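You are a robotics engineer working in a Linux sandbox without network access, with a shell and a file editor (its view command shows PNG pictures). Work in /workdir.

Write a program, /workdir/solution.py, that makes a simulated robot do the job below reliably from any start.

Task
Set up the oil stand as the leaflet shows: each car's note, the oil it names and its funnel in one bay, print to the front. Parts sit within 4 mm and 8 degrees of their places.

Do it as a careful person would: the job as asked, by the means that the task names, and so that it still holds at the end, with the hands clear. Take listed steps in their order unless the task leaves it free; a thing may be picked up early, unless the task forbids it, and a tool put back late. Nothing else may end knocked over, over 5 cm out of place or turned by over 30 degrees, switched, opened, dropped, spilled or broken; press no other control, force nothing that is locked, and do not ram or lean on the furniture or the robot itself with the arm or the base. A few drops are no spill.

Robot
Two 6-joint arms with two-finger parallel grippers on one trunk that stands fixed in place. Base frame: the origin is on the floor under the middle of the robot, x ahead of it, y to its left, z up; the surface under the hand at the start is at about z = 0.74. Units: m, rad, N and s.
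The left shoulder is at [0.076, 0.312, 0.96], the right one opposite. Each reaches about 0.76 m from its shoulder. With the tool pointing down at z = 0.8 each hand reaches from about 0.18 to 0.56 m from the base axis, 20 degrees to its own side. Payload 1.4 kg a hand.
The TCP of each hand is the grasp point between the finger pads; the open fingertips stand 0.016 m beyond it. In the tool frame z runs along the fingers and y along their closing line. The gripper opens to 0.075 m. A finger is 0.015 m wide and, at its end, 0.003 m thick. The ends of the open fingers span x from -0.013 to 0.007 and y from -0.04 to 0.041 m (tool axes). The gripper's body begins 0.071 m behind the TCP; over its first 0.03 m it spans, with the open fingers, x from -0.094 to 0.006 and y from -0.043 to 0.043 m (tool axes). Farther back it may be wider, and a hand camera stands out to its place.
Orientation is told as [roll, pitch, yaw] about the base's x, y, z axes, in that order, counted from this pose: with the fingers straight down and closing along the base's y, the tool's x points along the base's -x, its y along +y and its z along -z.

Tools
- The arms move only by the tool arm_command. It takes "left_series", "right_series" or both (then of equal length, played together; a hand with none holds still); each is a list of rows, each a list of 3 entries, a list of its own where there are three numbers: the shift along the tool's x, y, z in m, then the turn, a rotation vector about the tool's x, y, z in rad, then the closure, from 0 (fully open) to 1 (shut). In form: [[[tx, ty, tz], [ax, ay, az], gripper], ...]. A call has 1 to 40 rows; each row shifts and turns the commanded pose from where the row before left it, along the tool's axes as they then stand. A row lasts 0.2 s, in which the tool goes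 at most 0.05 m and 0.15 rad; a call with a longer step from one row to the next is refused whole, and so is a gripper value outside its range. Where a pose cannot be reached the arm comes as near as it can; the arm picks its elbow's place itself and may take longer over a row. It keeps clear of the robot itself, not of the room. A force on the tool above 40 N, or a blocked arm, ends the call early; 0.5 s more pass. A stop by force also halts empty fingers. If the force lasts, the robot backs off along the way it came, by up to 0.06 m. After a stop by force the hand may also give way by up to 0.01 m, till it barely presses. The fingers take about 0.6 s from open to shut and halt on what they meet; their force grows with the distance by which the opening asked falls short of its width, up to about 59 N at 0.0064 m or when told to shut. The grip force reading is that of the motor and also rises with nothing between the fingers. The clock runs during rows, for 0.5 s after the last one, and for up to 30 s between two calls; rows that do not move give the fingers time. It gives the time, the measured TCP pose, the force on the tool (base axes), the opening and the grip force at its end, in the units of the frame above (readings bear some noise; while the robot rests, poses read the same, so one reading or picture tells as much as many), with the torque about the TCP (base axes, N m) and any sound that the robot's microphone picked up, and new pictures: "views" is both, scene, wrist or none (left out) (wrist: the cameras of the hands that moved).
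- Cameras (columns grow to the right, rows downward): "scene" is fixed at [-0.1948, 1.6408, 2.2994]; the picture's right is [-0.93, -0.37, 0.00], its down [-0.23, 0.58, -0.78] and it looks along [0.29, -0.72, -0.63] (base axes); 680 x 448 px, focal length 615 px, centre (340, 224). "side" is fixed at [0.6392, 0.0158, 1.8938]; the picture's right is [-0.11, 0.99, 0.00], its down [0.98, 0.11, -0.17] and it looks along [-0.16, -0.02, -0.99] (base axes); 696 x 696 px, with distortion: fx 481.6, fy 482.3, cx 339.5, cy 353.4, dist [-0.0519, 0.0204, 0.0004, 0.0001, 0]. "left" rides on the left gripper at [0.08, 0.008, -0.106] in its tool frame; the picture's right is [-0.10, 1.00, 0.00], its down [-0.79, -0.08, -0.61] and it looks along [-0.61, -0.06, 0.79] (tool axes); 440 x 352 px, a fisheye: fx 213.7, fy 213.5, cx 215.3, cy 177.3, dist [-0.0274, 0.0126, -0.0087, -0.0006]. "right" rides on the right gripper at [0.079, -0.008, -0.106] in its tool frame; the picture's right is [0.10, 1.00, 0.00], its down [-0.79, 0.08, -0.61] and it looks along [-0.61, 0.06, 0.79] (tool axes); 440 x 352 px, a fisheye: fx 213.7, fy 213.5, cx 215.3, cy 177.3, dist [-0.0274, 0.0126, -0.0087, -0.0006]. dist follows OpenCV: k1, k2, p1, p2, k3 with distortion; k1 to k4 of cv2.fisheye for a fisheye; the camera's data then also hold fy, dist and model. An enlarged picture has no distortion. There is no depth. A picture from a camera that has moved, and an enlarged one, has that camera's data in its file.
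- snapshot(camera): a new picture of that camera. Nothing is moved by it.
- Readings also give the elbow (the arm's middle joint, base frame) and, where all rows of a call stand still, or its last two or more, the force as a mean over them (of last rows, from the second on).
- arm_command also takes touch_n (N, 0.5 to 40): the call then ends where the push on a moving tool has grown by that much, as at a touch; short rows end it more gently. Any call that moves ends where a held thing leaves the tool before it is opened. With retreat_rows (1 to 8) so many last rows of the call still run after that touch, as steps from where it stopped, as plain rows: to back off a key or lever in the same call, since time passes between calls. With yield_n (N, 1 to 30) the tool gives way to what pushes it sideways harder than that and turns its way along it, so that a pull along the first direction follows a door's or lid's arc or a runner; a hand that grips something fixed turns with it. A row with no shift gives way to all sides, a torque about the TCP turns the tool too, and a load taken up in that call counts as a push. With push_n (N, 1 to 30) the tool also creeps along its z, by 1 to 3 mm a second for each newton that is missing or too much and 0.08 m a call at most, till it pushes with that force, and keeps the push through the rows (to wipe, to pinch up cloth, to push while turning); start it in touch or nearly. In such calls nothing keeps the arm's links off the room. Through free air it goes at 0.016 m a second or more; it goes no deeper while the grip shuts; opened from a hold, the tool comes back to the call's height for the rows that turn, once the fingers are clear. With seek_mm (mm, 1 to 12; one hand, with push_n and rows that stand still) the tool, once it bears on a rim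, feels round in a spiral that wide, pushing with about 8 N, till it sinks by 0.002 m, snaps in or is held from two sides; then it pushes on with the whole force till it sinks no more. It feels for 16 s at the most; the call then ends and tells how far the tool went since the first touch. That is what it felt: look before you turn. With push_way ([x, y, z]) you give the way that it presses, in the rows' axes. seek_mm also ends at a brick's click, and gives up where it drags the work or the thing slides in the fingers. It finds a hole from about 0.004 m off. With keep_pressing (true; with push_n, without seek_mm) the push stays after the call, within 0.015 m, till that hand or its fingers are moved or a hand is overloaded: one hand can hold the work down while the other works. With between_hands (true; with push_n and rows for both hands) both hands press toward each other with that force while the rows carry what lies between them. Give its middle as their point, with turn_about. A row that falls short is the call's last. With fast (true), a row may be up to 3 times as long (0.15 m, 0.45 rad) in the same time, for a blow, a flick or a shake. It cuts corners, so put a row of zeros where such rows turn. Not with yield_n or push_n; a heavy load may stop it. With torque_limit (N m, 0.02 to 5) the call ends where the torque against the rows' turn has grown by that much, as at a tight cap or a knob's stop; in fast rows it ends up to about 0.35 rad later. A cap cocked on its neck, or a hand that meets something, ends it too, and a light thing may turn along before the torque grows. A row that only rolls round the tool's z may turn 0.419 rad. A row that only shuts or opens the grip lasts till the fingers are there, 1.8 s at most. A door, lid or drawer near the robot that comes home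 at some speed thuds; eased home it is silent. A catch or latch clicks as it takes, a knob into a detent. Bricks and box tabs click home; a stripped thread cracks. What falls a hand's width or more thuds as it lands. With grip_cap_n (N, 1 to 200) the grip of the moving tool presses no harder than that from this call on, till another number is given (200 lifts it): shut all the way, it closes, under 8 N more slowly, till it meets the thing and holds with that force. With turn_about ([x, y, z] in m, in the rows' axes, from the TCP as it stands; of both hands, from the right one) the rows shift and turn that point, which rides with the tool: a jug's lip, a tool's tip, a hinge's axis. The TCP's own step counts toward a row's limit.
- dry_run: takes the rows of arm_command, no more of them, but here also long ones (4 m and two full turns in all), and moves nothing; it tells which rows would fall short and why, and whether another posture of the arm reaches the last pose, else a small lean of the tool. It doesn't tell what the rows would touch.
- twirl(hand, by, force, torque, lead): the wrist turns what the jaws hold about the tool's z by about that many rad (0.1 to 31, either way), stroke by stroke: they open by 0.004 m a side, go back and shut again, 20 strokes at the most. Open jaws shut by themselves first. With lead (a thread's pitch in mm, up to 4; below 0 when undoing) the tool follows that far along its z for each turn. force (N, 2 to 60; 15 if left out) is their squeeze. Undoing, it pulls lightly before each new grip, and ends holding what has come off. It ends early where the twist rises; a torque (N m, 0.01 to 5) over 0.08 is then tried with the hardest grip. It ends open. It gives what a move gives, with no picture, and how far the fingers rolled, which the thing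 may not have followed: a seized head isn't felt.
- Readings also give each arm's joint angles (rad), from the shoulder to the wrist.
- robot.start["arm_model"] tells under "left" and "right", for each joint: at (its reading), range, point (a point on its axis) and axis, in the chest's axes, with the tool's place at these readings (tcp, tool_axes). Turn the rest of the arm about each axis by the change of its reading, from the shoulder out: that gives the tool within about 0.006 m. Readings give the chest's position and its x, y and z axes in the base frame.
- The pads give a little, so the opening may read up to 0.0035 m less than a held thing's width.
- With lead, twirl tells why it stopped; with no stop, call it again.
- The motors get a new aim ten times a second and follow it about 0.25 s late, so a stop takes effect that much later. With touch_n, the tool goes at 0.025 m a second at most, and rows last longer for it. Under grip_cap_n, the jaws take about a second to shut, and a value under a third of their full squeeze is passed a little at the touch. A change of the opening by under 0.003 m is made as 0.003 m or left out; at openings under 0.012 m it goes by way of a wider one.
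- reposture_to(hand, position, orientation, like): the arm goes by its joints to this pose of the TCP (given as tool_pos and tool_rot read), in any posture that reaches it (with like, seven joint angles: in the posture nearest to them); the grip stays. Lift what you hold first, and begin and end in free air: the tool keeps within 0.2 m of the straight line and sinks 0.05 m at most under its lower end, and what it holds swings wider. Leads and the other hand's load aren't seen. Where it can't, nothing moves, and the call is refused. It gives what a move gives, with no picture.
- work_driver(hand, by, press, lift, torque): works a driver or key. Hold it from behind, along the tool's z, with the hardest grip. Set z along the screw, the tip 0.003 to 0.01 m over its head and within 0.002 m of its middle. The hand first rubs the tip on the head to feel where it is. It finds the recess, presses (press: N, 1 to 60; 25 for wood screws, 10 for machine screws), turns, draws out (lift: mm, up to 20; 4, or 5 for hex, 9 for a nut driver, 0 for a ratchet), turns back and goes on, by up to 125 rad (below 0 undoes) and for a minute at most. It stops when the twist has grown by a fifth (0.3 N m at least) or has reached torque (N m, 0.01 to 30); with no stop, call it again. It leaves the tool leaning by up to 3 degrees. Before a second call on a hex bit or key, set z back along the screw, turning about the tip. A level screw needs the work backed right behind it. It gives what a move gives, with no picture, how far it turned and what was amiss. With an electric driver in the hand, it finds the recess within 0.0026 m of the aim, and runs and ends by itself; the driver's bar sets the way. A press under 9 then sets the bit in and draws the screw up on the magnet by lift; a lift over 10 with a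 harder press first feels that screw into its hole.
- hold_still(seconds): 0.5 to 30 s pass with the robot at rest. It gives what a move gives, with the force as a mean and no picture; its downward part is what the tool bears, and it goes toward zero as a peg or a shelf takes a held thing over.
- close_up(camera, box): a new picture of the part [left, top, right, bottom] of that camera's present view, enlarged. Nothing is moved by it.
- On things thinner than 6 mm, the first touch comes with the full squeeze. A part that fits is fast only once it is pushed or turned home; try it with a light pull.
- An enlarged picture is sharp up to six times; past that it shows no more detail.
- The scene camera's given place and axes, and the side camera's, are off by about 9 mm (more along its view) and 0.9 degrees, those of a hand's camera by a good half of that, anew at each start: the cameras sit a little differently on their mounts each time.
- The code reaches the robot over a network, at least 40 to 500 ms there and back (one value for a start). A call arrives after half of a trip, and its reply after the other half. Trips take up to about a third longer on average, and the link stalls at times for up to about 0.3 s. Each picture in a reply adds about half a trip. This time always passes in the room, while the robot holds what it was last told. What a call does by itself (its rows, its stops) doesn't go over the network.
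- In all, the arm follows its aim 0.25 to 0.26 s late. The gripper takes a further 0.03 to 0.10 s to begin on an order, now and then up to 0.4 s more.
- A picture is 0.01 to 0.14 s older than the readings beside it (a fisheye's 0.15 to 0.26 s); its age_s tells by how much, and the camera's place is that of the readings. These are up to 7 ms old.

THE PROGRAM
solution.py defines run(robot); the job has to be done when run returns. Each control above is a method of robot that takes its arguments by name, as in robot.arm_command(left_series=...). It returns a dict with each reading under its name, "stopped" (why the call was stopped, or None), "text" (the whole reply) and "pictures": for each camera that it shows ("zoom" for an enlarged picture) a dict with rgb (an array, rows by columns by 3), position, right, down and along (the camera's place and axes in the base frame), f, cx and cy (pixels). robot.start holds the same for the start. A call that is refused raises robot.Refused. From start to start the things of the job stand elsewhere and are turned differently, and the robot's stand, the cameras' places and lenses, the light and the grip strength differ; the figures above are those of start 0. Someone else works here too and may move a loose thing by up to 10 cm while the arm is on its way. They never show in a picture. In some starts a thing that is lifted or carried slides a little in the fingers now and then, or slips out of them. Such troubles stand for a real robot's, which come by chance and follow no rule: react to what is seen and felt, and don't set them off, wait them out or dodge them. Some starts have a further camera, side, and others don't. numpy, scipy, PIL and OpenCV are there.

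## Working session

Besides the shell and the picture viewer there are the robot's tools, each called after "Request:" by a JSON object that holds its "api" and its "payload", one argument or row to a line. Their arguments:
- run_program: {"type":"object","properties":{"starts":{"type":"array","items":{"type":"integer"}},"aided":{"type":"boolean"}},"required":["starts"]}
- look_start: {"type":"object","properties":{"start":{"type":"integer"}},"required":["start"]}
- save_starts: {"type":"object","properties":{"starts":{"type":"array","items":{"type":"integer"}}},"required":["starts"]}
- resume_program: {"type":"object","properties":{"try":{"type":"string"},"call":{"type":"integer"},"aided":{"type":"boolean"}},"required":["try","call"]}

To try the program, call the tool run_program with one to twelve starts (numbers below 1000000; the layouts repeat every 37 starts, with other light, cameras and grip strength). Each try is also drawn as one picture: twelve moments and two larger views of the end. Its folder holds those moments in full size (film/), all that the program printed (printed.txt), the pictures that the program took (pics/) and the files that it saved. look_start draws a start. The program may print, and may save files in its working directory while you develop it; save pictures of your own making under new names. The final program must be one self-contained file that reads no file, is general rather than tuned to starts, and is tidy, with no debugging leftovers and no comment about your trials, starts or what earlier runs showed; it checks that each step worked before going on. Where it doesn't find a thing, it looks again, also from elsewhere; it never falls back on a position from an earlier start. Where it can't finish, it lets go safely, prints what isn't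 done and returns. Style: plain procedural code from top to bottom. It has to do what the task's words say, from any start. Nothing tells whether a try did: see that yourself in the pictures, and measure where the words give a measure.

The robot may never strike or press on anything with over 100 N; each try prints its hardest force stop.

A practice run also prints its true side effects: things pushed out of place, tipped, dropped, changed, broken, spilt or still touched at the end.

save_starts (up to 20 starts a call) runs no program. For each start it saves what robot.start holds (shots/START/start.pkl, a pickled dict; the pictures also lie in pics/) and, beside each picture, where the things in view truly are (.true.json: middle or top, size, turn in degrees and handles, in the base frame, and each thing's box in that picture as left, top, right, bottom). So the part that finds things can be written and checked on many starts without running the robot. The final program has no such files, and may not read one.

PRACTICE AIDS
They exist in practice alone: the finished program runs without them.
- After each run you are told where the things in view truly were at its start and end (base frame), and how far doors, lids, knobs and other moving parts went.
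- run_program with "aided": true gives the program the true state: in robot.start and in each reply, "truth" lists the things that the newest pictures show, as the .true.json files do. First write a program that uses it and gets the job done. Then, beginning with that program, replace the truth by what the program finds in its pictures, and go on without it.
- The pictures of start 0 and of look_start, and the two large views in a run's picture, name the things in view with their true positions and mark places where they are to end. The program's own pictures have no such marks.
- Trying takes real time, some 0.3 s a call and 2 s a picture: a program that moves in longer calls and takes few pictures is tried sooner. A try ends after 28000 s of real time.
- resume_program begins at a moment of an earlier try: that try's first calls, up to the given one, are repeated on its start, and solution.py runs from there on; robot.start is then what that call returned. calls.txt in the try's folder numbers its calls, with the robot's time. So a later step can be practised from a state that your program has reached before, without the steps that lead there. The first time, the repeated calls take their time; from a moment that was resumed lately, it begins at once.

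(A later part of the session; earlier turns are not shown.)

```bash
cd /workdir && ls && wc -l p_*.py d_*.py && cat mk res pr && cat d_base.py d_a.py d_r.py
```

```text
__pycache__
d_a.py
d_b.py
d_base.py
d_r.py
d_rr.py
d_survey.py
ex1.py
ex2.py
ex3.py
ex4.py
ex5.py
ex_base.py
fitstand.py
handview.py
kin0.py
mk
mont.py
old_grasp.py
p_calib.py
p_find.py
p_geom.py
p_grasp.py
p_job.py
p_move.py
p_plan.py
p_shapes.py
p_vision.py
piclib.py
pics
pr
res
runs
shots
solution.py
start0
t1.py
t10.py
t11.py
t12.py
t13.py
t14.py
t2.py
t3.py
t4.py
t4e.py
t5.py
t6.py
t7.py
t8.py
t9.py
t9b.py
t_dev.py
t_edit.py
t_run.py
truthlib.py
v
  104 p_calib.py
  212 p_find.py
  129 p_geom.py
  229 p_grasp.py
  197 p_job.py
  168 p_move.py
  165 p_plan.py
  245 p_shapes.py
  162 p_vision.py
    9 d_a.py
   25 d_b.py
   80 d_base.py
    9 d_r.py
    1 d_rr.py
   11 d_survey.py
 1746 total
#!/bin/bash
cd /workdir
parts=$(ls -U p_geom.py p_shapes.py p_vision.py p_calib.py p_plan.py p_move.py p_find.py p_grasp.py p_job.py 2>/dev/null)
if [ "$1" = sol ]; then shift; cat $parts "$@" > solution.py; python -m py_compile solution.py
else t=$1; shift; cat $parts t_dev.py $t > t_run_$$.py; OMP_NUM_THREADS=1 OPENBLAS_NUM_THREADS=1 python t_run_$$.py "$@"; rm t_run_$$.py; fi
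#!/bin/bash
echo "RESUME=('$1',$2)" > /workdir/d_rr.py; /workdir/mk sol d_base.py d_rr.py ${3:-d_r.py}
#!/bin/bash
# pr run [grep pattern]
grep -v "^ *File\|^    \|Traceback\|^\.$\|^$\|^====" /workdir/runs/$1/printed.txt | grep -E "${2:-.}" | grep -v measuring | sed 's/  */ /g; s/\[ /[/g; s/ \]/]/g; s/\. / /g' | cut -c1-200

import pickle,time,sys,traceback,copy
np.set_printoptions(precision=1,suppress=True,linewidth=190)
DBG=SimpleNamespace(calls=0,truth={},S=None,job=None,log=[],clock=0,reply=None,busy=None)
def mmdeg(T):
    d=unstep(T); return np.concatenate([d[...,:3]*1e3,np.degrees(d[...,3:])],-1)
class Spy:
    def __init__(s,r): s.r=r; s.start=r.start; s.Refused=r.Refused; s.take(r.start)
    def take(s,rep):
        for t in rep.get('truth',None) or []:
            o=DBG.truth.get(t['name'])
            if o and DBG.S is not None and 'centre' in t and t['name'] not in (DBG.busy,'measuring glass'):
                d=np.linalg.norm(vec(*t['centre'])-o['centre']); a=abs((t.get('yaw',0)-o.get('yaw',0)+180)%360-180)
                if d>0.004 or a>3: print('MOVED',DBG.calls,t['name'],(vec(*o['centre'])-DBG.S)*1e3,o.get('yaw'),'at',o['at'],'->',(vec(*t['centre'])-DBG.S)*1e3,t.get('yaw'),t.get('tilt'))
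            DBG.truth[t['name']]=dict(t,at=DBG.calls)
        if DBG.S is None and 'orange oil note' in DBG.truth:
            n=DBG.truth['orange oil note']['centre']; DBG.S=vec(n[0]+0.0255,n[1]-0.215,0.74)
        DBG.clock=rep.get('clock',DBG.clock); DBG.reply=rep
    def __getattr__(s,k):
        def f(**kw):
            rep=getattr(s.r,k)(**kw); DBG.calls+=1; s.take(rep)
            if rep.get('stopped'): print('   STOP call',DBG.calls,rep['stopped'])
            return rep
        return f
def true_name(thing):
    w=thing.name.split()
    return {'note':w[0]+' oil note','bottle':'small %s oil bottle'%w[0],'funnel':'small '+thing.name}.get(thing.kind,thing.name)
def true_of(thing):
    t=DBG.truth.get(true_name(thing))
    if t is None or DBG.S is None: return ''
    return 'true %s yaw %.0f tilt %s%s'%((vec(*t['centre'])-DBG.S)*1e3,t['yaw'],t.get('tilt',0),'' if t['at']>=DBG.calls-1 else ' OLD')
def centre_of(thing,T):
    p=thing.form['skin']; return apply(T,((p.min(0)+p.max(0))/2)[None])[0]*1e3
def note(tag,thing,found=None,arm=None,tool=None):
    out='%3d %5.0f %-9s %-13s'%(DBG.calls,DBG.clock,tag,thing.name)
    if found is not None:
        out+=' m %.2f/%.2f/%d at %s r %s'%(found.match,found.met,found.count,centre_of(thing,found.T),mmdeg(found.T)[3:])
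        if arm is not None: out+=' d %s stand %.2f'%(mmdeg(inv(arm.pic.tool)@found.T@inv(thing.in_hand)),arm.pic.met)
        out+=' '+true_of(thing)
    if tool is not None:
        T=tool_at(arm,arm.q); out+=' miss %s %s w %.1f F %s g %.0f'%((T-tool)[:3,3]*1e3,mmdeg(T@inv(tool))[3:],arm.width*1e3,vec(*DBG.reply[arm.hand+'_contact_force']),DBG.reply[arm.hand+'_grasp_force'])
    print(out)
    if tag=='gripped': DBG.busy=true_name(thing)
    if tag=='find': DBG.busy=None
    if found is not None:
        pic=max((a.pic for a in DBG.job.arms.values()),key=lambda p:p.n)
        DBG.log.append((tag,thing.name,found.T,thing.T,pic,{k:t.T for k,t in DBG.job.things.items()},true_of(thing)))
_look=look
def look(job,arm):
    p=_look(job,arm); p.n=DBG.calls; return p
def save(job,name):
    pickle.dump({k:v for k,v in vars(job).items() if k!='robot'}|dict(calls=DBG.calls,S=DBG.S),open(name,'wb'))
def show(m):
    G=m.grasp; t=m.thing
    k='twist' if m.hold is TWISTING else 'drag' if m.hold is DRAGGING else 'stop' if not in_stand(t,m.target) else 'set'
    print('PLAN call %d %s %s cost %.1f'%(DBG.calls,t.name,k,m.cost),m.arm.hand,'yaw %.0f lean %.0f y %.0f'%(np.degrees(np.arctan2(-G[0,1],G[1,1])),np.degrees(np.arcsin(-G[2,0])),apply(G,vec(0,0,.016)[None])[0,1]*1e3),'to',mmdeg(m.target))
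    DBG.states[DBG.calls]=pickle.dumps(slim(DBG.job))
DBG.states={}
def slim(job):
    d={k:v for k,v in vars(job).items() if k not in('robot','pics','move')}
    d['things']={k:SimpleNamespace(**{**vars(t),'form':None,'setbacks':[]}) for k,t in job.things.items()}
    return d|dict(calls=DBG.calls,S=DBG.S)
def restore(job,path,call):
    d=pickle.loads(pickle.load(open(path,'rb'))[call]); DBG.S=d.pop('S'); DBG.calls=d.pop('calls')
    for k,t in d['things'].items(): t.form=job.things[k].form
    vars(job).update(d)
_send=send
DBG.moves=[]
def send(job,arm,poses,**o):
    q0=aimed_joints(arm)
    try: return _send(job,arm,poses,**o)
    finally: DBG.moves.append((DBG.calls,arm.hand,inverse(arm.hand,np.array(poses))[0],q0,arm.q,arm.held and arm.held.name,arm.sag))
def finish(job):
    pickle.dump(DBG.log,open('log.pkl','wb')); pickle.dump(DBG.moves,open('moves.pkl','wb')); pickle.dump(DBG.states,open('states.pkl','wb')); pickle.dump(getattr(job,'pics',None),open('survey_pics.pkl','wb'))

_glide=glide
def glide(job,arm,*stops,**o):
    _glide(job,arm,*stops,**o)
    if DBG.verbose: print('      glide',DBG.calls,(tool_at(arm,arm.q)-stops[-1])[:3,3]*1e3,np.degrees(arm.sag).round(2).tolist())
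DBG.verbose=False
def run(robot):
    job=DBG.job=new_job(Spy(robot))
    try:
        find_all(job)
        work(job,[t for t in job.things.values() if t.goal is not None])
        for a in job.arms.values(): park(job,a)
    except Exception: traceback.print_exc(file=sys.stdout)
    finish(job)
    print('CPU %.0f CLOCK %.0f'%(time.process_time(),DBG.clock)); print('='*1400)
def run(robot):
    job=DBG.job=SimpleNamespace(robot=Spy(robot),things=new_things())
    restore(job,'/workdir/runs/%s/states.pkl'%RESUME[0],RESUME[1])
    try:
        work(job,[t for t in job.things.values() if t.goal is not None])
        for a in job.arms.values(): park(job,a)
    except Exception: traceback.print_exc(file=sys.stdout)
    finish(job)
    print('CPU %.0f CLOCK %.0f'%(time.process_time(),DBG.clock)); print('='*1400)
```

```bash
cd /workdir && cat p_geom.py p_shapes.py p_vision.py
```

```text
from types import SimpleNamespace

import cv2
import numpy as np
from scipy.sparse.csgraph import dijkstra
from scipy.spatial.transform import Rotation

RANDOM = np.random.default_rng(1)

# ---------------------------------------------------------------- poses

X, Y, Z = np.eye(3)
DOWN = np.diag([-1.0, 1.0, -1.0])


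def vec(*values):
    return np.array(values, float)


def unit(v):
    return v / np.maximum(np.linalg.norm(v, axis=-1, keepdims=True), 1e-12)


def pose(R=np.eye(3), p=(0.0, 0.0, 0.0)):
    R, p = np.asarray(R, float), np.asarray(p, float)
    T = np.zeros(np.broadcast_shapes(R.shape[:-2], p.shape[:-1]) + (4, 4))
    T[..., :3, :3], T[..., :3, 3], T[..., 3, 3] = R, p, 1.0
    return T


def shift(p):
    return pose(p=p)


def spin(w):
    return pose(Rotation.from_rotvec(w.reshape(-1, 3)).as_matrix().reshape(w.shape + (3,)))


def turn(axis, angle):
    return spin(np.asarray(angle, float)[..., None] * axis)


def inv(T):
    R = np.swapaxes(T[..., :3, :3], -1, -2)
    return pose(R, -(R @ T[..., :3, 3:])[..., 0])


def apply(T, points):
    return points @ np.swapaxes(T[..., :3, :3], -1, -2) + T[..., None, :3, 3]


def rotvec(T):
    return Rotation.from_matrix(T[..., :3, :3].reshape(-1, 3, 3)).as_rotvec().reshape(T.shape[:-2] + (3,))


def step(d):
    """The pose of a shift d[:3] and a rotation vector d[3:]."""
    return pose(spin(d[..., 3:])[..., :3, :3], d[..., :3])


def unstep(T):
    return np.concatenate([T[..., :3, 3], rotvec(T)], -1)


def apart(A, B):
    """Distance and angle between poses."""
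    d = unstep(inv(A) @ B)
    return np.linalg.norm(d[..., :3], axis=-1), np.linalg.norm(d[..., 3:], axis=-1)


def dots(*axes):
    """Every combination of the given values, one in each row."""
    return np.stack(np.meshgrid(*[np.asarray(a, float) for a in axes], indexing="ij"), -1).reshape(-1, len(axes))


# ---------------------------------------------------------------- kinematics

SIDE = {"left": 1.0, "right": -1.0}
UPPER, FORE, FORE_BEND, WRIST = 0.264, 0.25224, 0.24017, 0.074
GRIP_POINT = vec(0.044, 0.0, 0.1663)
LOW = vec(-2.5, -0.75, 0.30, -1.535, -1.53, -2.059)
HIGH = vec(2.5, 2.05, 3.05, 1.535, 1.53, 2.059)


def arm_root(hand):
    return vec(0.06, 0.3 * SIDE[hand], 0.96)


def joint_frames(hand, q):
    """Frames at the six joints and at the TCP. Joints: swing, three pitches, side bend, roll."""
    q = np.asarray(q, float)
    swing = shift(arm_root(hand)) @ turn(Z, q[..., 0])
    shoulder = swing @ shift(0.02 * X) @ turn(Y, q[..., 1])
    elbow = shoulder @ shift(UPPER * Z) @ turn(Y, q[..., 2] - FORE_BEND)
    pitch = elbow @ shift(FORE * Z) @ turn(Y, q[..., 3] + FORE_BEND - np.pi)
    bend = pitch @ shift(-WRIST * Z) @ turn(X, q[..., 4])
    roll = bend @ turn(Z, q[..., 5])
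    return [swing, shoulder, elbow, pitch, bend, roll, roll @ pose(DOWN, DOWN @ GRIP_POINT)]


def forward(hand, q):
    return joint_frames(hand, q)[-1]


def inverse(hand, T):
    """Joint angles for tool poses, and how far (rad) they stay within the joints' ranges."""
    wrist = T[..., :3, 3] - T[..., :3, :3] @ GRIP_POINT - arm_root(hand)
    swing = np.arctan2(wrist[..., 1], wrist[..., 0])
    M = turn(Z, -swing)[..., :3, :3] @ T[..., :3, :3] @ DOWN
    pitch = np.arctan2(M[..., 0, 2], M[..., 2, 2])
    out = np.hypot(wrist[..., 0], wrist[..., 1]) - 0.02 + WRIST * np.sin(pitch)
    up = wrist[..., 2] + WRIST * np.cos(pitch)
    cosine = (out ** 2 + up ** 2 - UPPER ** 2 - FORE ** 2) / (2 * UPPER * FORE)
    fold = np.arccos(np.clip(cosine, -1, 1))
    shoulder = np.arctan2(out, up) - np.arctan2(FORE * np.sin(fold), UPPER + FORE * np.cos(fold))
    elbow = fold + FORE_BEND
    q = np.stack([swing, shoulder, elbow, pitch - shoulder - elbow + np.pi,
                  -np.arcsin(np.clip(M[..., 1, 2], -1, 1)), np.arctan2(M[..., 1, 0], M[..., 1, 1])], -1)
    return q, np.minimum(q - LOW, HIGH - q).min(-1) - np.maximum(cosine - 1, 0)


def read_pose(reply, hand):
    return pose(Rotation.from_euler("xyz", reply[hand + "_tool_rot"]).as_matrix() @ DOWN, reply[hand + "_tool_pos"])


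def read_joints(reply, hand):
    q, s = np.array(reply[hand + "_joint angles"]), SIDE[hand]
    return vec(-s * q[0], q[1], q[3], q[4], s * (q[5] - np.pi / 2), s * q[6])

# ---------------------------------------------------------------- shapes
# A shape has solids (boxes with rounded upright edges: middle, half sizes, radius), edges (point,
# tangent, way out, the two faces that meet there, the tone on the inner side) and marks (point,
# tone, weight: above zero where that tone should show, below zero where it should not).

MM = 0.001

# A tone is the least of some ramps over a colour's redness, blueness and brightness (logarithms,
# reckoned against the bench) and a constant. It is about 0 on the bench and 1 on the thing.
RAMPS = {
    "light": [(0, 0, 2.9, 0)],
    "dark": [(0, 0, -2.9, 0)],
    "brown": [(6, 0, 0, -0.15), (0, 0, -2.5, 0.25), (-3, 0, 0, 2.9)],
    "white": [(0, 4.5, 0, -0.1), (0, 0, 2.9, 1), (5, 0, 0, 2.3)],
    "steel": [(0, 4.5, 0, -0.1), (5, 0, 0, 2.3)],
    "green": [(-3.3, -3.3, 0, 0), (-6, 0, 0, 0)],
    "blue": [(-1.7, 1.7, 0, -0.6)],
    "orange": [(0, -5, 0, 0), (8, 0, 3.2, -0.2), (9, 0, 0, 0), (0, 0, 0, 1.6)],
    "vivid": [(3.3, -3.3, 1.65, -0.65), (0, 0, 0, 1.6)],
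    "red": [(2.5, 0, 0, -1.3), (0, 2, 0, 1.6)],
    "grey": [(0, 0, -2.2, 0.1), (-6, 0, 0, 1.6), (5, 0, 0, 1.7)],
    "slate": [(0, 5.5, 0, 0.1), (0, 0, -2, 0.1), (5, 0, 0, 1.7)],
    "black": [(0, 0, -1.2, -0.3), (-5, 0, 0, 2)],
}
TONES = list(RAMPS)


def solid(x, y, z0, z1, hx, hy, radius=0.0):
    return vec(x, y, (z0 + z1) / 2, hx, hy, (z1 - z0) / 2, radius) * MM


def ring(hx, hy, radius, nx, ny, arc):
    """Corners of a rounded rectangle, anticlockwise."""
    points = []
    for k, count in enumerate((nx, ny, nx, ny)):
        signs = vec(*((1, 1), (-1, 1), (-1, -1), (1, -1), (1, 1))[k:k + 2])
        angles = (k + np.linspace(0, 1, arc + 1)) * np.pi / 2
        first, second = signs * (hx - radius, hy - radius)
        bend = first + radius * np.c_[np.cos(angles), np.sin(angles)]
        points += [bend[:-1], bend[-1] + np.arange(count)[:, None] / max(count, 1) * (second - first)]
    return np.vstack(points)


def loft(sections, tone, at=(0, 0), pitch=5.0, arc=6):
    """Edges of a closed body through sections (z, half x, half y, corner radius), in mm."""
    sections = vec(*sections)
    nx, ny = np.ceil(2 * (sections[:, 1:3] - sections[:, 3:]).max(0) / pitch).astype(int)
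    levels = [a + (b - a) * t for a, b in zip(sections, sections[1:])
              for t in np.linspace(0, 1, int(np.ceil((b[0] - a[0]) / pitch)), endpoint=False)] + [sections[-1]]
    V = np.array([np.insert(ring(*s[1:], nx, ny, arc) + at, 2, s[0], axis=1) for s in levels]) * MM
    W = np.roll(V, -1, 1)
    N = unit(np.cross(W[1:] - V[:-1], V[1:] - W[:-1]))
    lid = np.broadcast_to(Z, N[:1].shape)
    rows = []
    for a, b, n, m in ((V[:-1], V[1:], N, np.roll(N, 1, 1)),
                       (V, W, np.concatenate([-lid, N]), np.concatenate([N, lid]))):
        for front, back in ((n, m), (m, n)):
            rows.append(np.concatenate([(a + b) / 2, unit(b - a), n + m, front, back], -1).reshape(-1, 15))
    rows = np.vstack(rows)
    rows = rows[(rows[:, 9:12] * rows[:, 12:15]).sum(1) < 0.9999]
    return np.insert(rows, 15, TONES.index(tone), axis=1)


def outline(x, y, z, hx, hy, radius, tone, pitch=5.0):
    """Edges of a rounded rectangle drawn on a face that looks up, in mm."""
    nx, ny = np.ceil(2 * vec(hx - radius, hy - radius) / pitch).astype(int)
    V = np.insert(ring(hx, hy, radius, nx, ny, int(np.ceil(radius / 2.5))) + (x, y), 2, z, axis=1) * MM
    W = np.roll(V, -1, 0)
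    D = unit(W - V)
    return np.c_[(V + W) / 2, D, np.cross(D, Z), np.tile(vec(0, 0, 1, 0, 0, 0, TONES.index(tone)), (len(V), 1))]


def moved(edges, T):
    out = edges.copy()
    out[:, :15] = (edges[:, :15].reshape(-1, 5, 3) @ T[:3, :3].T).reshape(-1, 15)
    out[:, :3] += T[:3, 3]
    return out


def disc(z, radius):
    return z, radius, radius, radius


def hoop(z, hx, hy, radius, pitch=16.0):
    """Points round a rounded rectangle at a height."""
    nx, ny = np.ceil(2 * vec(hx - radius, hy - radius) / pitch).astype(int)
    return np.insert(ring(hx, hy, radius, nx, ny, int(np.ceil(1.6 * radius / pitch))), 2, z, axis=1)


def marks(tone, weight, *points):
    points = np.vstack(points) * MM
    return np.c_[points, np.tile(vec(TONES.index(tone), weight / len(points)), (len(points), 1))]


def shape(solids, edges, tints):
    skin = [hoop(z, *s[[3, 4, 6]], 0.01) + (*s[:2], 0)
            for s in solids for z in s[2] + np.linspace(-1, 1, 2 + int(s[5] / 0.008)) * s[5]]
    return {"solids": np.array(solids), "edges": np.vstack(edges), "marks": np.vstack(tints), "skin": np.vstack(skin)}


# The stand's frame is the frame of the whole job. It lies on the bench under the middle of the
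# stand's plate, x points to the back. Every part's own frame is parallel to it once the part is set.
BAY = {"orange": 78.0, "blue": 0.0, "green": -78.0}
PLATE, SLOT_X, POCKET_X, RAIL_X, POST_Y, POST_TOP = 10.4, -60.5, -10.5, 49.5, 123.0, 108.4


def stand_shape():
    solids = [solid(0, 0, 0, PLATE, 82.3, 132, 6), solid(SLOT_X, 0, 0, 20.9, 9, 117),
              solid(POCKET_X, 0, 0, 27.7, 28.8, 117), solid(RAIL_X, 0, 0, 16, 31.3, 117)]
    edges = [loft([(0, 82.3, 132, 6), (PLATE, 82.3, 132, 6)], "dark", pitch=7),
             outline(SLOT_X, 0, 20.9, 8.85, 116.7, 2, "light", 9),
             outline(POCKET_X, 0, 27.7, 28.8, 116.7, 2, "light", 7),
             outline(RAIL_X, 0, 16, 31, 116.7, 2, "light", 9), outline(RAIL_X, 0, 16, 26.15, 104.3, 0, "dark", 7)]
    for y in BAY.values():
        edges += [outline(SLOT_X, y, 20.9, 1.75, 35, 0, "dark", 7), outline(POCKET_X, y, 27.7, 22.5, 30.5, 0, "dark"),
                  outline(-76.5, y, PLATE, 5.6, 31, 0, "light", 4)]
    for side in (-1, 1):
        y = side * POST_Y
        solids += [solid(RAIL_X, y, 0, POST_TOP, 7, 7, 7), solid(RAIL_X, y, 0, 125.4, 4, 4, 4)]
        edges += [outline(RAIL_X, y, POST_TOP, 7, 7, 7, "white"), outline(-75.5, side * 124, 11.4, 6, 6, 6, "light")]
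    inside = np.vstack([hoop(10, 79, 129, 6), hoop(10, 74, 124, 6), hoop(10, 60, 110, 6, 30)])
    tints = [marks("brown", 1, inside[(inside[:, 0] > -68) | (np.abs(np.abs(inside[:, 1]) - 39) < 7)]),
             marks("brown", -1, hoop(3, 87, 137, 9), hoop(0, 94, 144, 14, 24), hoop(0, 108, 158, 20, 30))]
    return {**shape(solids, edges, tints), "hides_itself": True}


def tray_shape():
    tints = [marks("steel", 1, hoop(9, 13, 92, 0, 14)), marks("steel", -1, hoop(9, 33, 112, 0, 20), hoop(9, 9, 124, 0, 250))]
    edges = [outline(0, 0, 18, 24.3, 102.3, 6, "steel"), outline(0, 0, 18, 21.6, 99.6, 4, "dark")]
    return shape([solid(0, 0, 0, 18, 24.5, 102.5, 6)], edges, tints)


def rail_shape():
    holes = [(y, 10.45) for y in BAY.values()] + [(y, 4.6) for y in (-POST_Y, POST_Y)]
    edges = [outline(0, 0, 12, 20, 133, 5.6, "white")] + [outline(0, y, 12, r, r, r, "dark") for y, r in holes]
    tints = [marks("white", 1, hoop(12, 15, 128, 0, 16)), marks("white", -0.7, hoop(6, 30, 143, 0, 24)),
             marks("white", -0.3, *[hoop(12, 4, 4, 0) + (0, y, 0) for y in BAY.values()])]
    return shape([solid(0, 0, 0, 12, 20, 133, 5.6)], edges, tints)


FUNNEL = [disc(0, 4.25), disc(86, 9.65), disc(139, 25.15), disc(142, 27.6)]
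TAB = dots(np.linspace(-11.2, 11.2, 9), (-31.5, -34, -36.5), [141]) * MM


def funnel_shape(tone):
    """Its frame lies in the tip, z points to the mouth, the tab to -y."""
    def hoops(heights, grow, pitch):
        return [hoop(*disc(z, np.interp(z, *vec(*FUNNEL).T[:2]) + grow), pitch) for z in heights]
    solids = [solid(0, 0, low, *disc(high, r)) for low, high, r in
              ((0, 40, 6.5), (40, 88, 10), (88, 106, 15), (106, 124, 21), (124, 142, 28))]
    tints = [marks(tone, 1, *hoops((6, 25, 45, 65, 85), -4, 30), *hoops((105, 122, 137), -5, 16)),
             marks(tone, -1, *hoops((5, 35, 65, 90, 115, 138), 9, 30), [(0, 0, -10)] * 3, hoop(*disc(156, 20), 30))]
    tab = loft([(140.2, 7, 7, 2), (142, 7, 7, 2)], tone, (0, -31.1), 1.5, 2)
    cone, lip = (loft(sections, tone, pitch=4, arc=8) for sections in (FUNNEL[:3], [disc(139, 26.7), FUNNEL[3]]))
    edges = [cone[cone[:, 2] < 0.138], lip[lip[:, 2] > 0.141], tab[tab[:, 1] < -0.029]]
    return shape(solids + [solid(0, -32, 139, 142, 7, 6)], edges, tints)


def bottle_shape(tone, cap):
    """Its label looks to -x."""
    body = loft([(0, 17.5, 25.5, 10), (3.5, 21, 29, 12.5), (100, 21, 29, 12.5), (105, 20.1, 28, 11.5), disc(119.5, 10.5)], tone)
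    body = body[((body[:, 9:12] * body[:, 12:15]).sum(1) > 0.3) & (body[:, 2] < 0.117) | (body[:, 2] < 1e-4)]
    solids = [solid(0, 0, 0, 106, 21, 29, 12), solid(0, 0, 106, 114, 17, 22, 12), solid(0, 0, 114, 146, 15, 15, 15)]
    tints = [marks(tone, 0.5, *[hoop(z, 16, 24, 10, 20) for z in (9, 22, 100)]),
             marks(cap, 0.5, hoop(*disc(133, 10)), hoop(*disc(142, 10))),
             marks(cap, -0.5, *[hoop(z, 29, 37, 18, 30) for z in (2, 50, 100)]), marks(cap, -0.5, hoop(*disc(146, 24)))]
    shoulder = outline(0, 0, 105, 20.1, 28, 11.5, "light", 4)
    shoulder[:, 9:12] = shoulder[:, 6:9]
    label = [outline(62.7, 0, 21, 32.2, half, 0, "brown", 7) for half in (19.5, 23.4)] + [outline(84, 0, 21, 9.2, 9.2, 9.2, "light")]
    label = moved(np.vstack(label), turn(Y, -np.pi / 2))
    edges = [body, shoulder, label, loft([disc(128.5, 14.9), disc(145.3, 14.9)], cap, pitch=4)]
    return {**shape(solids, edges, tints), "print": dots([-21], np.linspace(-13, 13, 5), np.linspace(36, 86, 8)) * MM}


def note_shape(tone):
    """Its print looks to -x."""
    top = np.linspace(-30, 30, 9)
    edges = loft([(0, 1, 34, 0), (48, 1, 34, 0)], tone, pitch=2, arc=0)
    tints = [marks(tone, 1, dots([0], top, [46.5])), marks(tone, -1, dots((-7, 7), top, [56]), dots([0], (-43, 43), (40, 48)))]
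    return {**shape([solid(0, 0, 0, 48, 1, 34)], [edges[edges[:, 2] > 0.036]], tints), "print": dots([-1], top * 0.8, (21, 25, 29, 33)) * MM}


def rack_shape():
    tints = [marks("slate", 1, hoop(12, 49, 37, 0, 12)), marks("slate", -1, hoop(3, 64, 52, 0, 16))]
    return shape([solid(0, 0, 0, 14, 54, 42, 4)], [loft([(0, 54, 42, 4), (14, 54, 42, 4)], "dark")], tints)


def neighbours():
    """Room to be kept out of: the bench, the two leaflets, the viscosity rig and the shelf."""
    def leaflet(x, y):
        return [(shift(vec(x, y, 0) * MM) @ turn(Y, 0.5), np.array([solid(25, 0, 0, 305, 25, 218)])),
                (np.eye(4), np.array([solid(x + 100, y, 0, 8, 100, 218)]))]
    rig = [solid(-185, -600, 0, 86, 85, 240), solid(-42, -412, 0, 57, 62, 61), solid(-130, -800, 0, 180, 160, 290)]
    shelf = shift(vec(-45, 435, 0) * MM) @ turn(Z, -0.285), np.array([solid(200, 400, -700, 1000, 215, 400)])
    return [(np.eye(4), np.array([solid(0, 0, -50, 0, 900, 1200)])), (np.eye(4), np.array(rig)), shelf,
            *leaflet(198, -10), *leaflet(132, -657)]


# ---------------------------------------------------------------- the hand

# Sections of a finger in the tool's frame: z, back edge, thickness, gap of the back edge off the pad.
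FINGER = vec((13.7, -5.3, 2.54, 0), (6.7, -11, 3.92, 0.05), (-1.3, -18.05, 5.34, 0.22), (-11.3, -27.15, 7.02, 0.76),
             (-23.3, -37.9, 11.74, 1.5), (-35.3, -49.1, 16.91, 2.28), (-45.3, -66, 21, 2), (-50, -94, 26, 2),
             (-66, -94, 26, 2)) * MM
FINGER_FRONT, FINGER_TIP, OPENING = 0.0074, 0.016, 0.075


def finger_sections(heights):
    return np.array([np.interp(-heights, -FINGER[:, 0], column) for column in FINGER.T[1:]])


def finger_shape(width):
    """The outlines of the fingers as the hand's camera sees them."""
    z = np.linspace(0.013, -0.035, 25)
    back, thick, gap = finger_sections(z)
    edges, tints = [], []
    for side in (-1, 1):
        for x, y, way in ((FINGER_FRONT + 0 * z, thick, side * Y), (back, gap, -side * Y)):
            V = np.c_[x, side * (width / 2 + y), z]
            edges.append(np.c_[(V[1:] + V[:-1]) / 2, unit(V[1:] - V[:-1]),
                               np.tile([*way, *X, 0, 0, 0, TONES.index("black")], (len(z) - 1, 1))])
            tints += [marks("black", 0.2, (V[3::2] - 0.0015 * way) / MM), marks("black", -0.2, (V[::2] + 0.003 * way) / MM)]
        tints += [marks("black", weight, [(1, side * (width / 2 + 0.001) / MM, z)]) for weight, z in ((0.1, 12), (-0.1, 22))]
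    return {"edges": np.vstack(edges), "marks": np.vstack(tints)}


def hand_hulls(width):
    """Sets of points whose convex hulls cover the hand."""
    z = np.r_[FINGER_TIP, FINGER[:, 0]]
    back, thick, _ = finger_sections(z)
    hulls = [np.array([(x, side * (width / 2 + y), z[j]) for j in (i, i + 1)
                       for x in (FINGER_FRONT, back[j]) for y in (0, thick[j])])
             for side in (-1, 1) for i in range(len(z) - 1)]
    return hulls + [dots((-0.094, -0.04, 0.01), np.linspace(-0.05, 0.05, 5), (-0.06, -0.1, -0.14))]


def hand_balls(width):
    """Balls (middle, radius) that fill the hand. They are a little larger the farther back they lie."""
    z = vec(14.7, 10, 5, 0, -6, -13, -21, -31, -43, -56) * MM
    balls = [(x, side * (width + thick) / 2, height, thick / 2 + 0.05 * (FINGER_TIP - height))
             for height, back, thick, _ in zip(z, *finger_sections(z)) for side in (-1, 1)
             for x in np.linspace(back + thick / 2, FINGER_FRONT - thick / 2, 5)]
    body = np.vstack([dots(np.linspace(-80, -8, 4), (-14, 14), [-82], [22]), dots(np.linspace(-88, 0, 8), (-36, 36), (-76, -93), [9])])
    rest = vec((-44, 0, -105, 36), (-44, 0, -135, 36), (0, 0, -112, 22), (28, 0, -120, 22), (55, 0, -122, 24), (82, 0, -112, 30))
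    return np.vstack([balls, body * MM, rest * MM])


# ---------------------------------------------------------------- pictures

TONE_TABLE = np.array([(ramps * 4)[:4] for ramps in RAMPS.values()], np.float32)


def to_pixels(pic, v):
    """Pixels of points given in a hand camera's frame."""
    r = np.maximum(np.hypot(v[..., 0], v[..., 1]), 1e-9)
    angle = np.arctan2(r, v[..., 2])
    a, k = np.minimum(angle, 1.3) ** 2, pic.dist
    scale = angle * (1 + a * (k[0] + a * (k[1] + a * (k[2] + a * k[3])))) / r
    return np.stack([v[..., i] * scale * pic.focal[i] + pic.centre[i] for i in (0, 1)], -1)


def project(pic, points):
    return to_pixels(pic, (points - pic.T[:3, 3]) @ pic.T[:3, :3])


def sample(image, uv):
    flat = uv.reshape(-1, uv.shape[-2], 2).astype(np.float32)
    parts = [cv2.remap(image, flat[i:i + 30000], None, cv2.INTER_LINEAR) for i in range(0, len(flat), 30000)]
    return np.concatenate(parts).reshape(uv.shape[:-1] + image.shape[2:]).astype(np.float32)


def tone_of(pic, colours, tones):
    """How much each colour is of the tone beside it."""
    r, g, b = np.moveaxis(np.log(colours / pic.bench + 0.05), -1, 0)
    return np.minimum.reduce([(r - g) * ramp[..., 0] + (b - g) * ramp[..., 1] + g * ramp[..., 2] + ramp[..., 3]
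                              for ramp in np.moveaxis(TONE_TABLE[tones.astype(int)], -2, 0)])


def new_picture(raw):
    """A picture with its lens. Its `free` pixels are those that show the room."""
    rgb = cv2.GaussianBlur(np.asarray(raw["rgb"], np.uint8), (0, 0), 0.7)
    pic = SimpleNamespace(rgb=rgb, dist=[float(k) for k in raw["dist"]], focal=(raw["f"], raw["fy"]),
                          centre=(raw["cx"] - 0.5, raw["cy"] - 0.5), free=np.zeros(rgb.shape[:2], np.uint8))
    v, u = np.indices(pic.free.shape)
    pic.free[2:-2, 2:-2] = (np.hypot(u - raw["cx"], v - raw["cy"]) < 1.04 * raw["f"])[2:-2, 2:-2]
    return pic


def blot(pic, hulls, brush=7):
    """The picture without what these hulls of points cover."""
    cover = np.zeros_like(pic.free)
    for points in hulls:
        cv2.fillConvexPoly(cover, cv2.convexHull(np.round(project(pic, points)).astype(np.int32)), 1)
    return SimpleNamespace(**{**vars(pic), "free": pic.free * (1 - cv2.dilate(cover, np.ones((brush, brush), np.uint8)))})


def blocked(points, eye, bodies, grow=0.0):
    """Which points lie, seen from the eye, behind one of the bodies (pairs of pose and solids)."""
    hidden = np.zeros(len(points), bool)
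    for T, solids in bodies:
        p, e = apply(inv(T), points), apply(inv(T), eye.reshape(-1, 3))
        ray = unit(e - p) + 1e-12
        start = (p + 0.002 * ray)[:, None] - solids[:, :3]
        half = solids[:, 3:6] + grow
        a, b = (-half - start) / ray[:, None], (half - start) / ray[:, None]
        enter, leave = np.minimum(a, b).max(-1), np.maximum(a, b).min(-1)
        hidden |= ((leave > np.maximum(enter, 0)) & (enter < np.linalg.norm(e - p, axis=1)[:, None])).any(1)
    return hidden


def likeness(pics, tints, poses, others=(), least_share=1.0):
    """For each pose, how well the marks agree with the pictures: up to 1, about 0 for no such thing.

    Marks that no picture shows count as undecided, as far as fewer than the least share of them are shown."""
    scores, weights = [], tints[:, 4]
    for some in np.array_split(poses, 1 + len(poses) * len(tints) // 100000):
        points, total, seen = apply(some, tints[:, :3]).astype(np.float32), 0, 0
        for pic in pics:
            uv = project(pic, points)
            free = sample(pic.free, uv) * ~blocked(points[0], pic.T[:3, 3], others)
            total = total + free * (np.clip(tone_of(pic, sample(pic.rgb, uv), tints[:, 3]), 0, 1) - 0.5)
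            seen = seen + free
        needed = np.maximum(seen, min(len(pics), 2))
        scores.append((total / needed) @ weights / np.maximum((seen / needed) @ np.abs(weights) / np.abs(weights).sum(), least_share))
    return np.concatenate(scores)


def home_in(pics, tints, T, spread, about=None, count=300):
    """The pose near T, within about `spread` in the frame `about`, where the marks agree best."""
    about = T if about is None else about
    own, mean, root = inv(about) @ T, np.zeros(6), np.eye(6)
    for _ in range(7):
        x = mean + RANDOM.normal(size=(count, 6)) @ root
        score = likeness(pics, tints, about @ step(x * spread) @ own) - 0.01 * (x ** 2).sum(1)
        best = x[np.argsort(-score)[:24]]
        mean, root = best.mean(0), np.linalg.cholesky(1.3 * np.cov(best.T) + 1e-4 * np.eye(6)).T
    return about @ step(mean * spread) @ own


def seen_edges(pic, form, T, others):
    """The edges of a shape that a picture should show: points, pixels, outward normals, tones."""
    eye = pic.T[:3, 3]
    E = form["edges"]
    view = apply(inv(T), eye[None]) - E[:, :3]
    E = moved(E[((E[:, 9:12] * view).sum(1) > 0) & ((E[:, 12:15] * view).sum(1) <= 0)], T)
    plane = np.cross(E[:, 3:6], unit(eye - E[:, :3]))
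    uv = project(pic, E[:, :3])
    keep = np.linalg.norm(plane, axis=1) > 0.45
    if keep.any():
        keep &= sample(pic.free, uv[None])[0] > 0
    keep[keep] = ~blocked(E[keep, :3], eye, others, 0.0015)
    if form.get("hides_itself"):
        keep[keep] = ~blocked(E[keep, :3], eye, [(T, form["solids"])], -0.0005)
    E, plane, uv = E[keep], plane[keep], uv[keep]
    normal = unit(project(pic, E[:, :3] + 1e-4 * E[:, 3:6]) - uv)[:, ::-1] * (1, -1)
    outward = plane * np.sign((plane * E[:, 6:9]).sum(1))[:, None]
    normal *= np.sign(((project(pic, E[:, :3] + 1e-4 * outward) - uv) * normal).sum(1))[:, None]
    return E[:, :3], uv, normal, E[:, 15]


def find_edges(pic, uv, normal, tones, reach):
    """Along each normal: how far off the likeliest edge of the right colour is, and how clear it is."""
    t = np.arange(-reach - 2.0, reach + 2.1, 0.5 if reach < 6 else 1.0)
    gap = int(round(1 / (t[1] - t[0])))
    line = uv[:, None] + t[:, None] * normal[:, None]
    side = (normal[:, ::-1] * (1, -1))[:, None]
    colour = sum(sample(pic.rgb, line + s * side) for s in (-1, 0, 1)) / 3
    tone = tone_of(pic, colour, tones[:, None])
    middle = slice(2 * gap, -2 * gap)
    slope = np.linalg.norm(colour[:, 3 * gap:-gap] - colour[:, gap:-3 * gap], axis=-1)
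    clear = np.clip(tone[:, :-4 * gap] - tone[:, 4 * gap:], 0, 1) * np.clip((slope - 3) / 12, 0, 1)
    clear *= sample(pic.free, line[:, middle])
    clear[:, 1:-1] *= (slope[:, 1:-1] >= slope[:, 2:]) & (slope[:, 1:-1] >= slope[:, :-2])
    t = t[middle]
    k = 1 + (clear * np.exp(-(t / reach) ** 2))[:, 1:-1].argmax(1)
    rows = np.arange(len(k))
    a, b, c = slope[rows, k - 1], slope[rows, k], slope[rows, k + 1]
    return t[k] + np.clip(0.5 * (a - c) / np.minimum(a - 2 * b + c, -1e-6), -1, 1) / gap, clear[rows, k]


def fit(pics, form, T, spread, about=None, others=(), reaches=(6, 4, 3, 2, 2)):
    """Lay a shape's edges on those in the pictures. It may move by about `spread` in the frame `about`.

    Gives the pose, the share of its edges that were met, their number, and the information matrix."""
    about = T if about is None else about
    own, x = inv(about) @ T, np.zeros(6)
    for reach in reaches:
        frame, found = about @ step(x * spread), []
        for pic in pics:
            points, uv, normal, tones = seen_edges(pic, form, frame @ own, others)
            if len(points):
                offset, clear = find_edges(pic, uv, normal, tones, reach)
                found.append((pic, apply(inv(frame), points), uv + offset[:, None] * normal, normal, clear))
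        if sum(len(f[1]) for f in found) < 8:
            return SimpleNamespace(T=T, met=0.0, count=0, info=np.zeros((6, 6)))
        clear = np.concatenate([f[4] for f in found])
        for width in (1.0, 0.7, 0.5):
            trials = about @ step((x + np.vstack([np.zeros(6), 1e-3 * np.eye(6)])) * spread)
            miss = np.hstack([((project(pic, apply(trials, points)) - goal) * normal).sum(-1)
                              for pic, points, goal, normal, _ in found])
            J = (miss[1:] - miss[0]).T * 1e3
            weight = clear / (1 + (miss[0] / (width * max(reach - 0.7, 1))) ** 2) ** 2
            weight *= min(1, 80 / max(weight.sum(), 1)) / (0.3 * reach) ** 2
            H = J.T @ (J * weight[:, None])
            x -= np.linalg.solve(H + np.eye(6), J.T @ (weight * miss[0]) + x)
    met = np.minimum(2 * clear, 1) * np.exp(-(miss[0] / 1.2) ** 2)
    return SimpleNamespace(T=about @ step(x * spread) @ own, met=met.mean(), count=len(met), info=H / np.outer(spread, spread))
```

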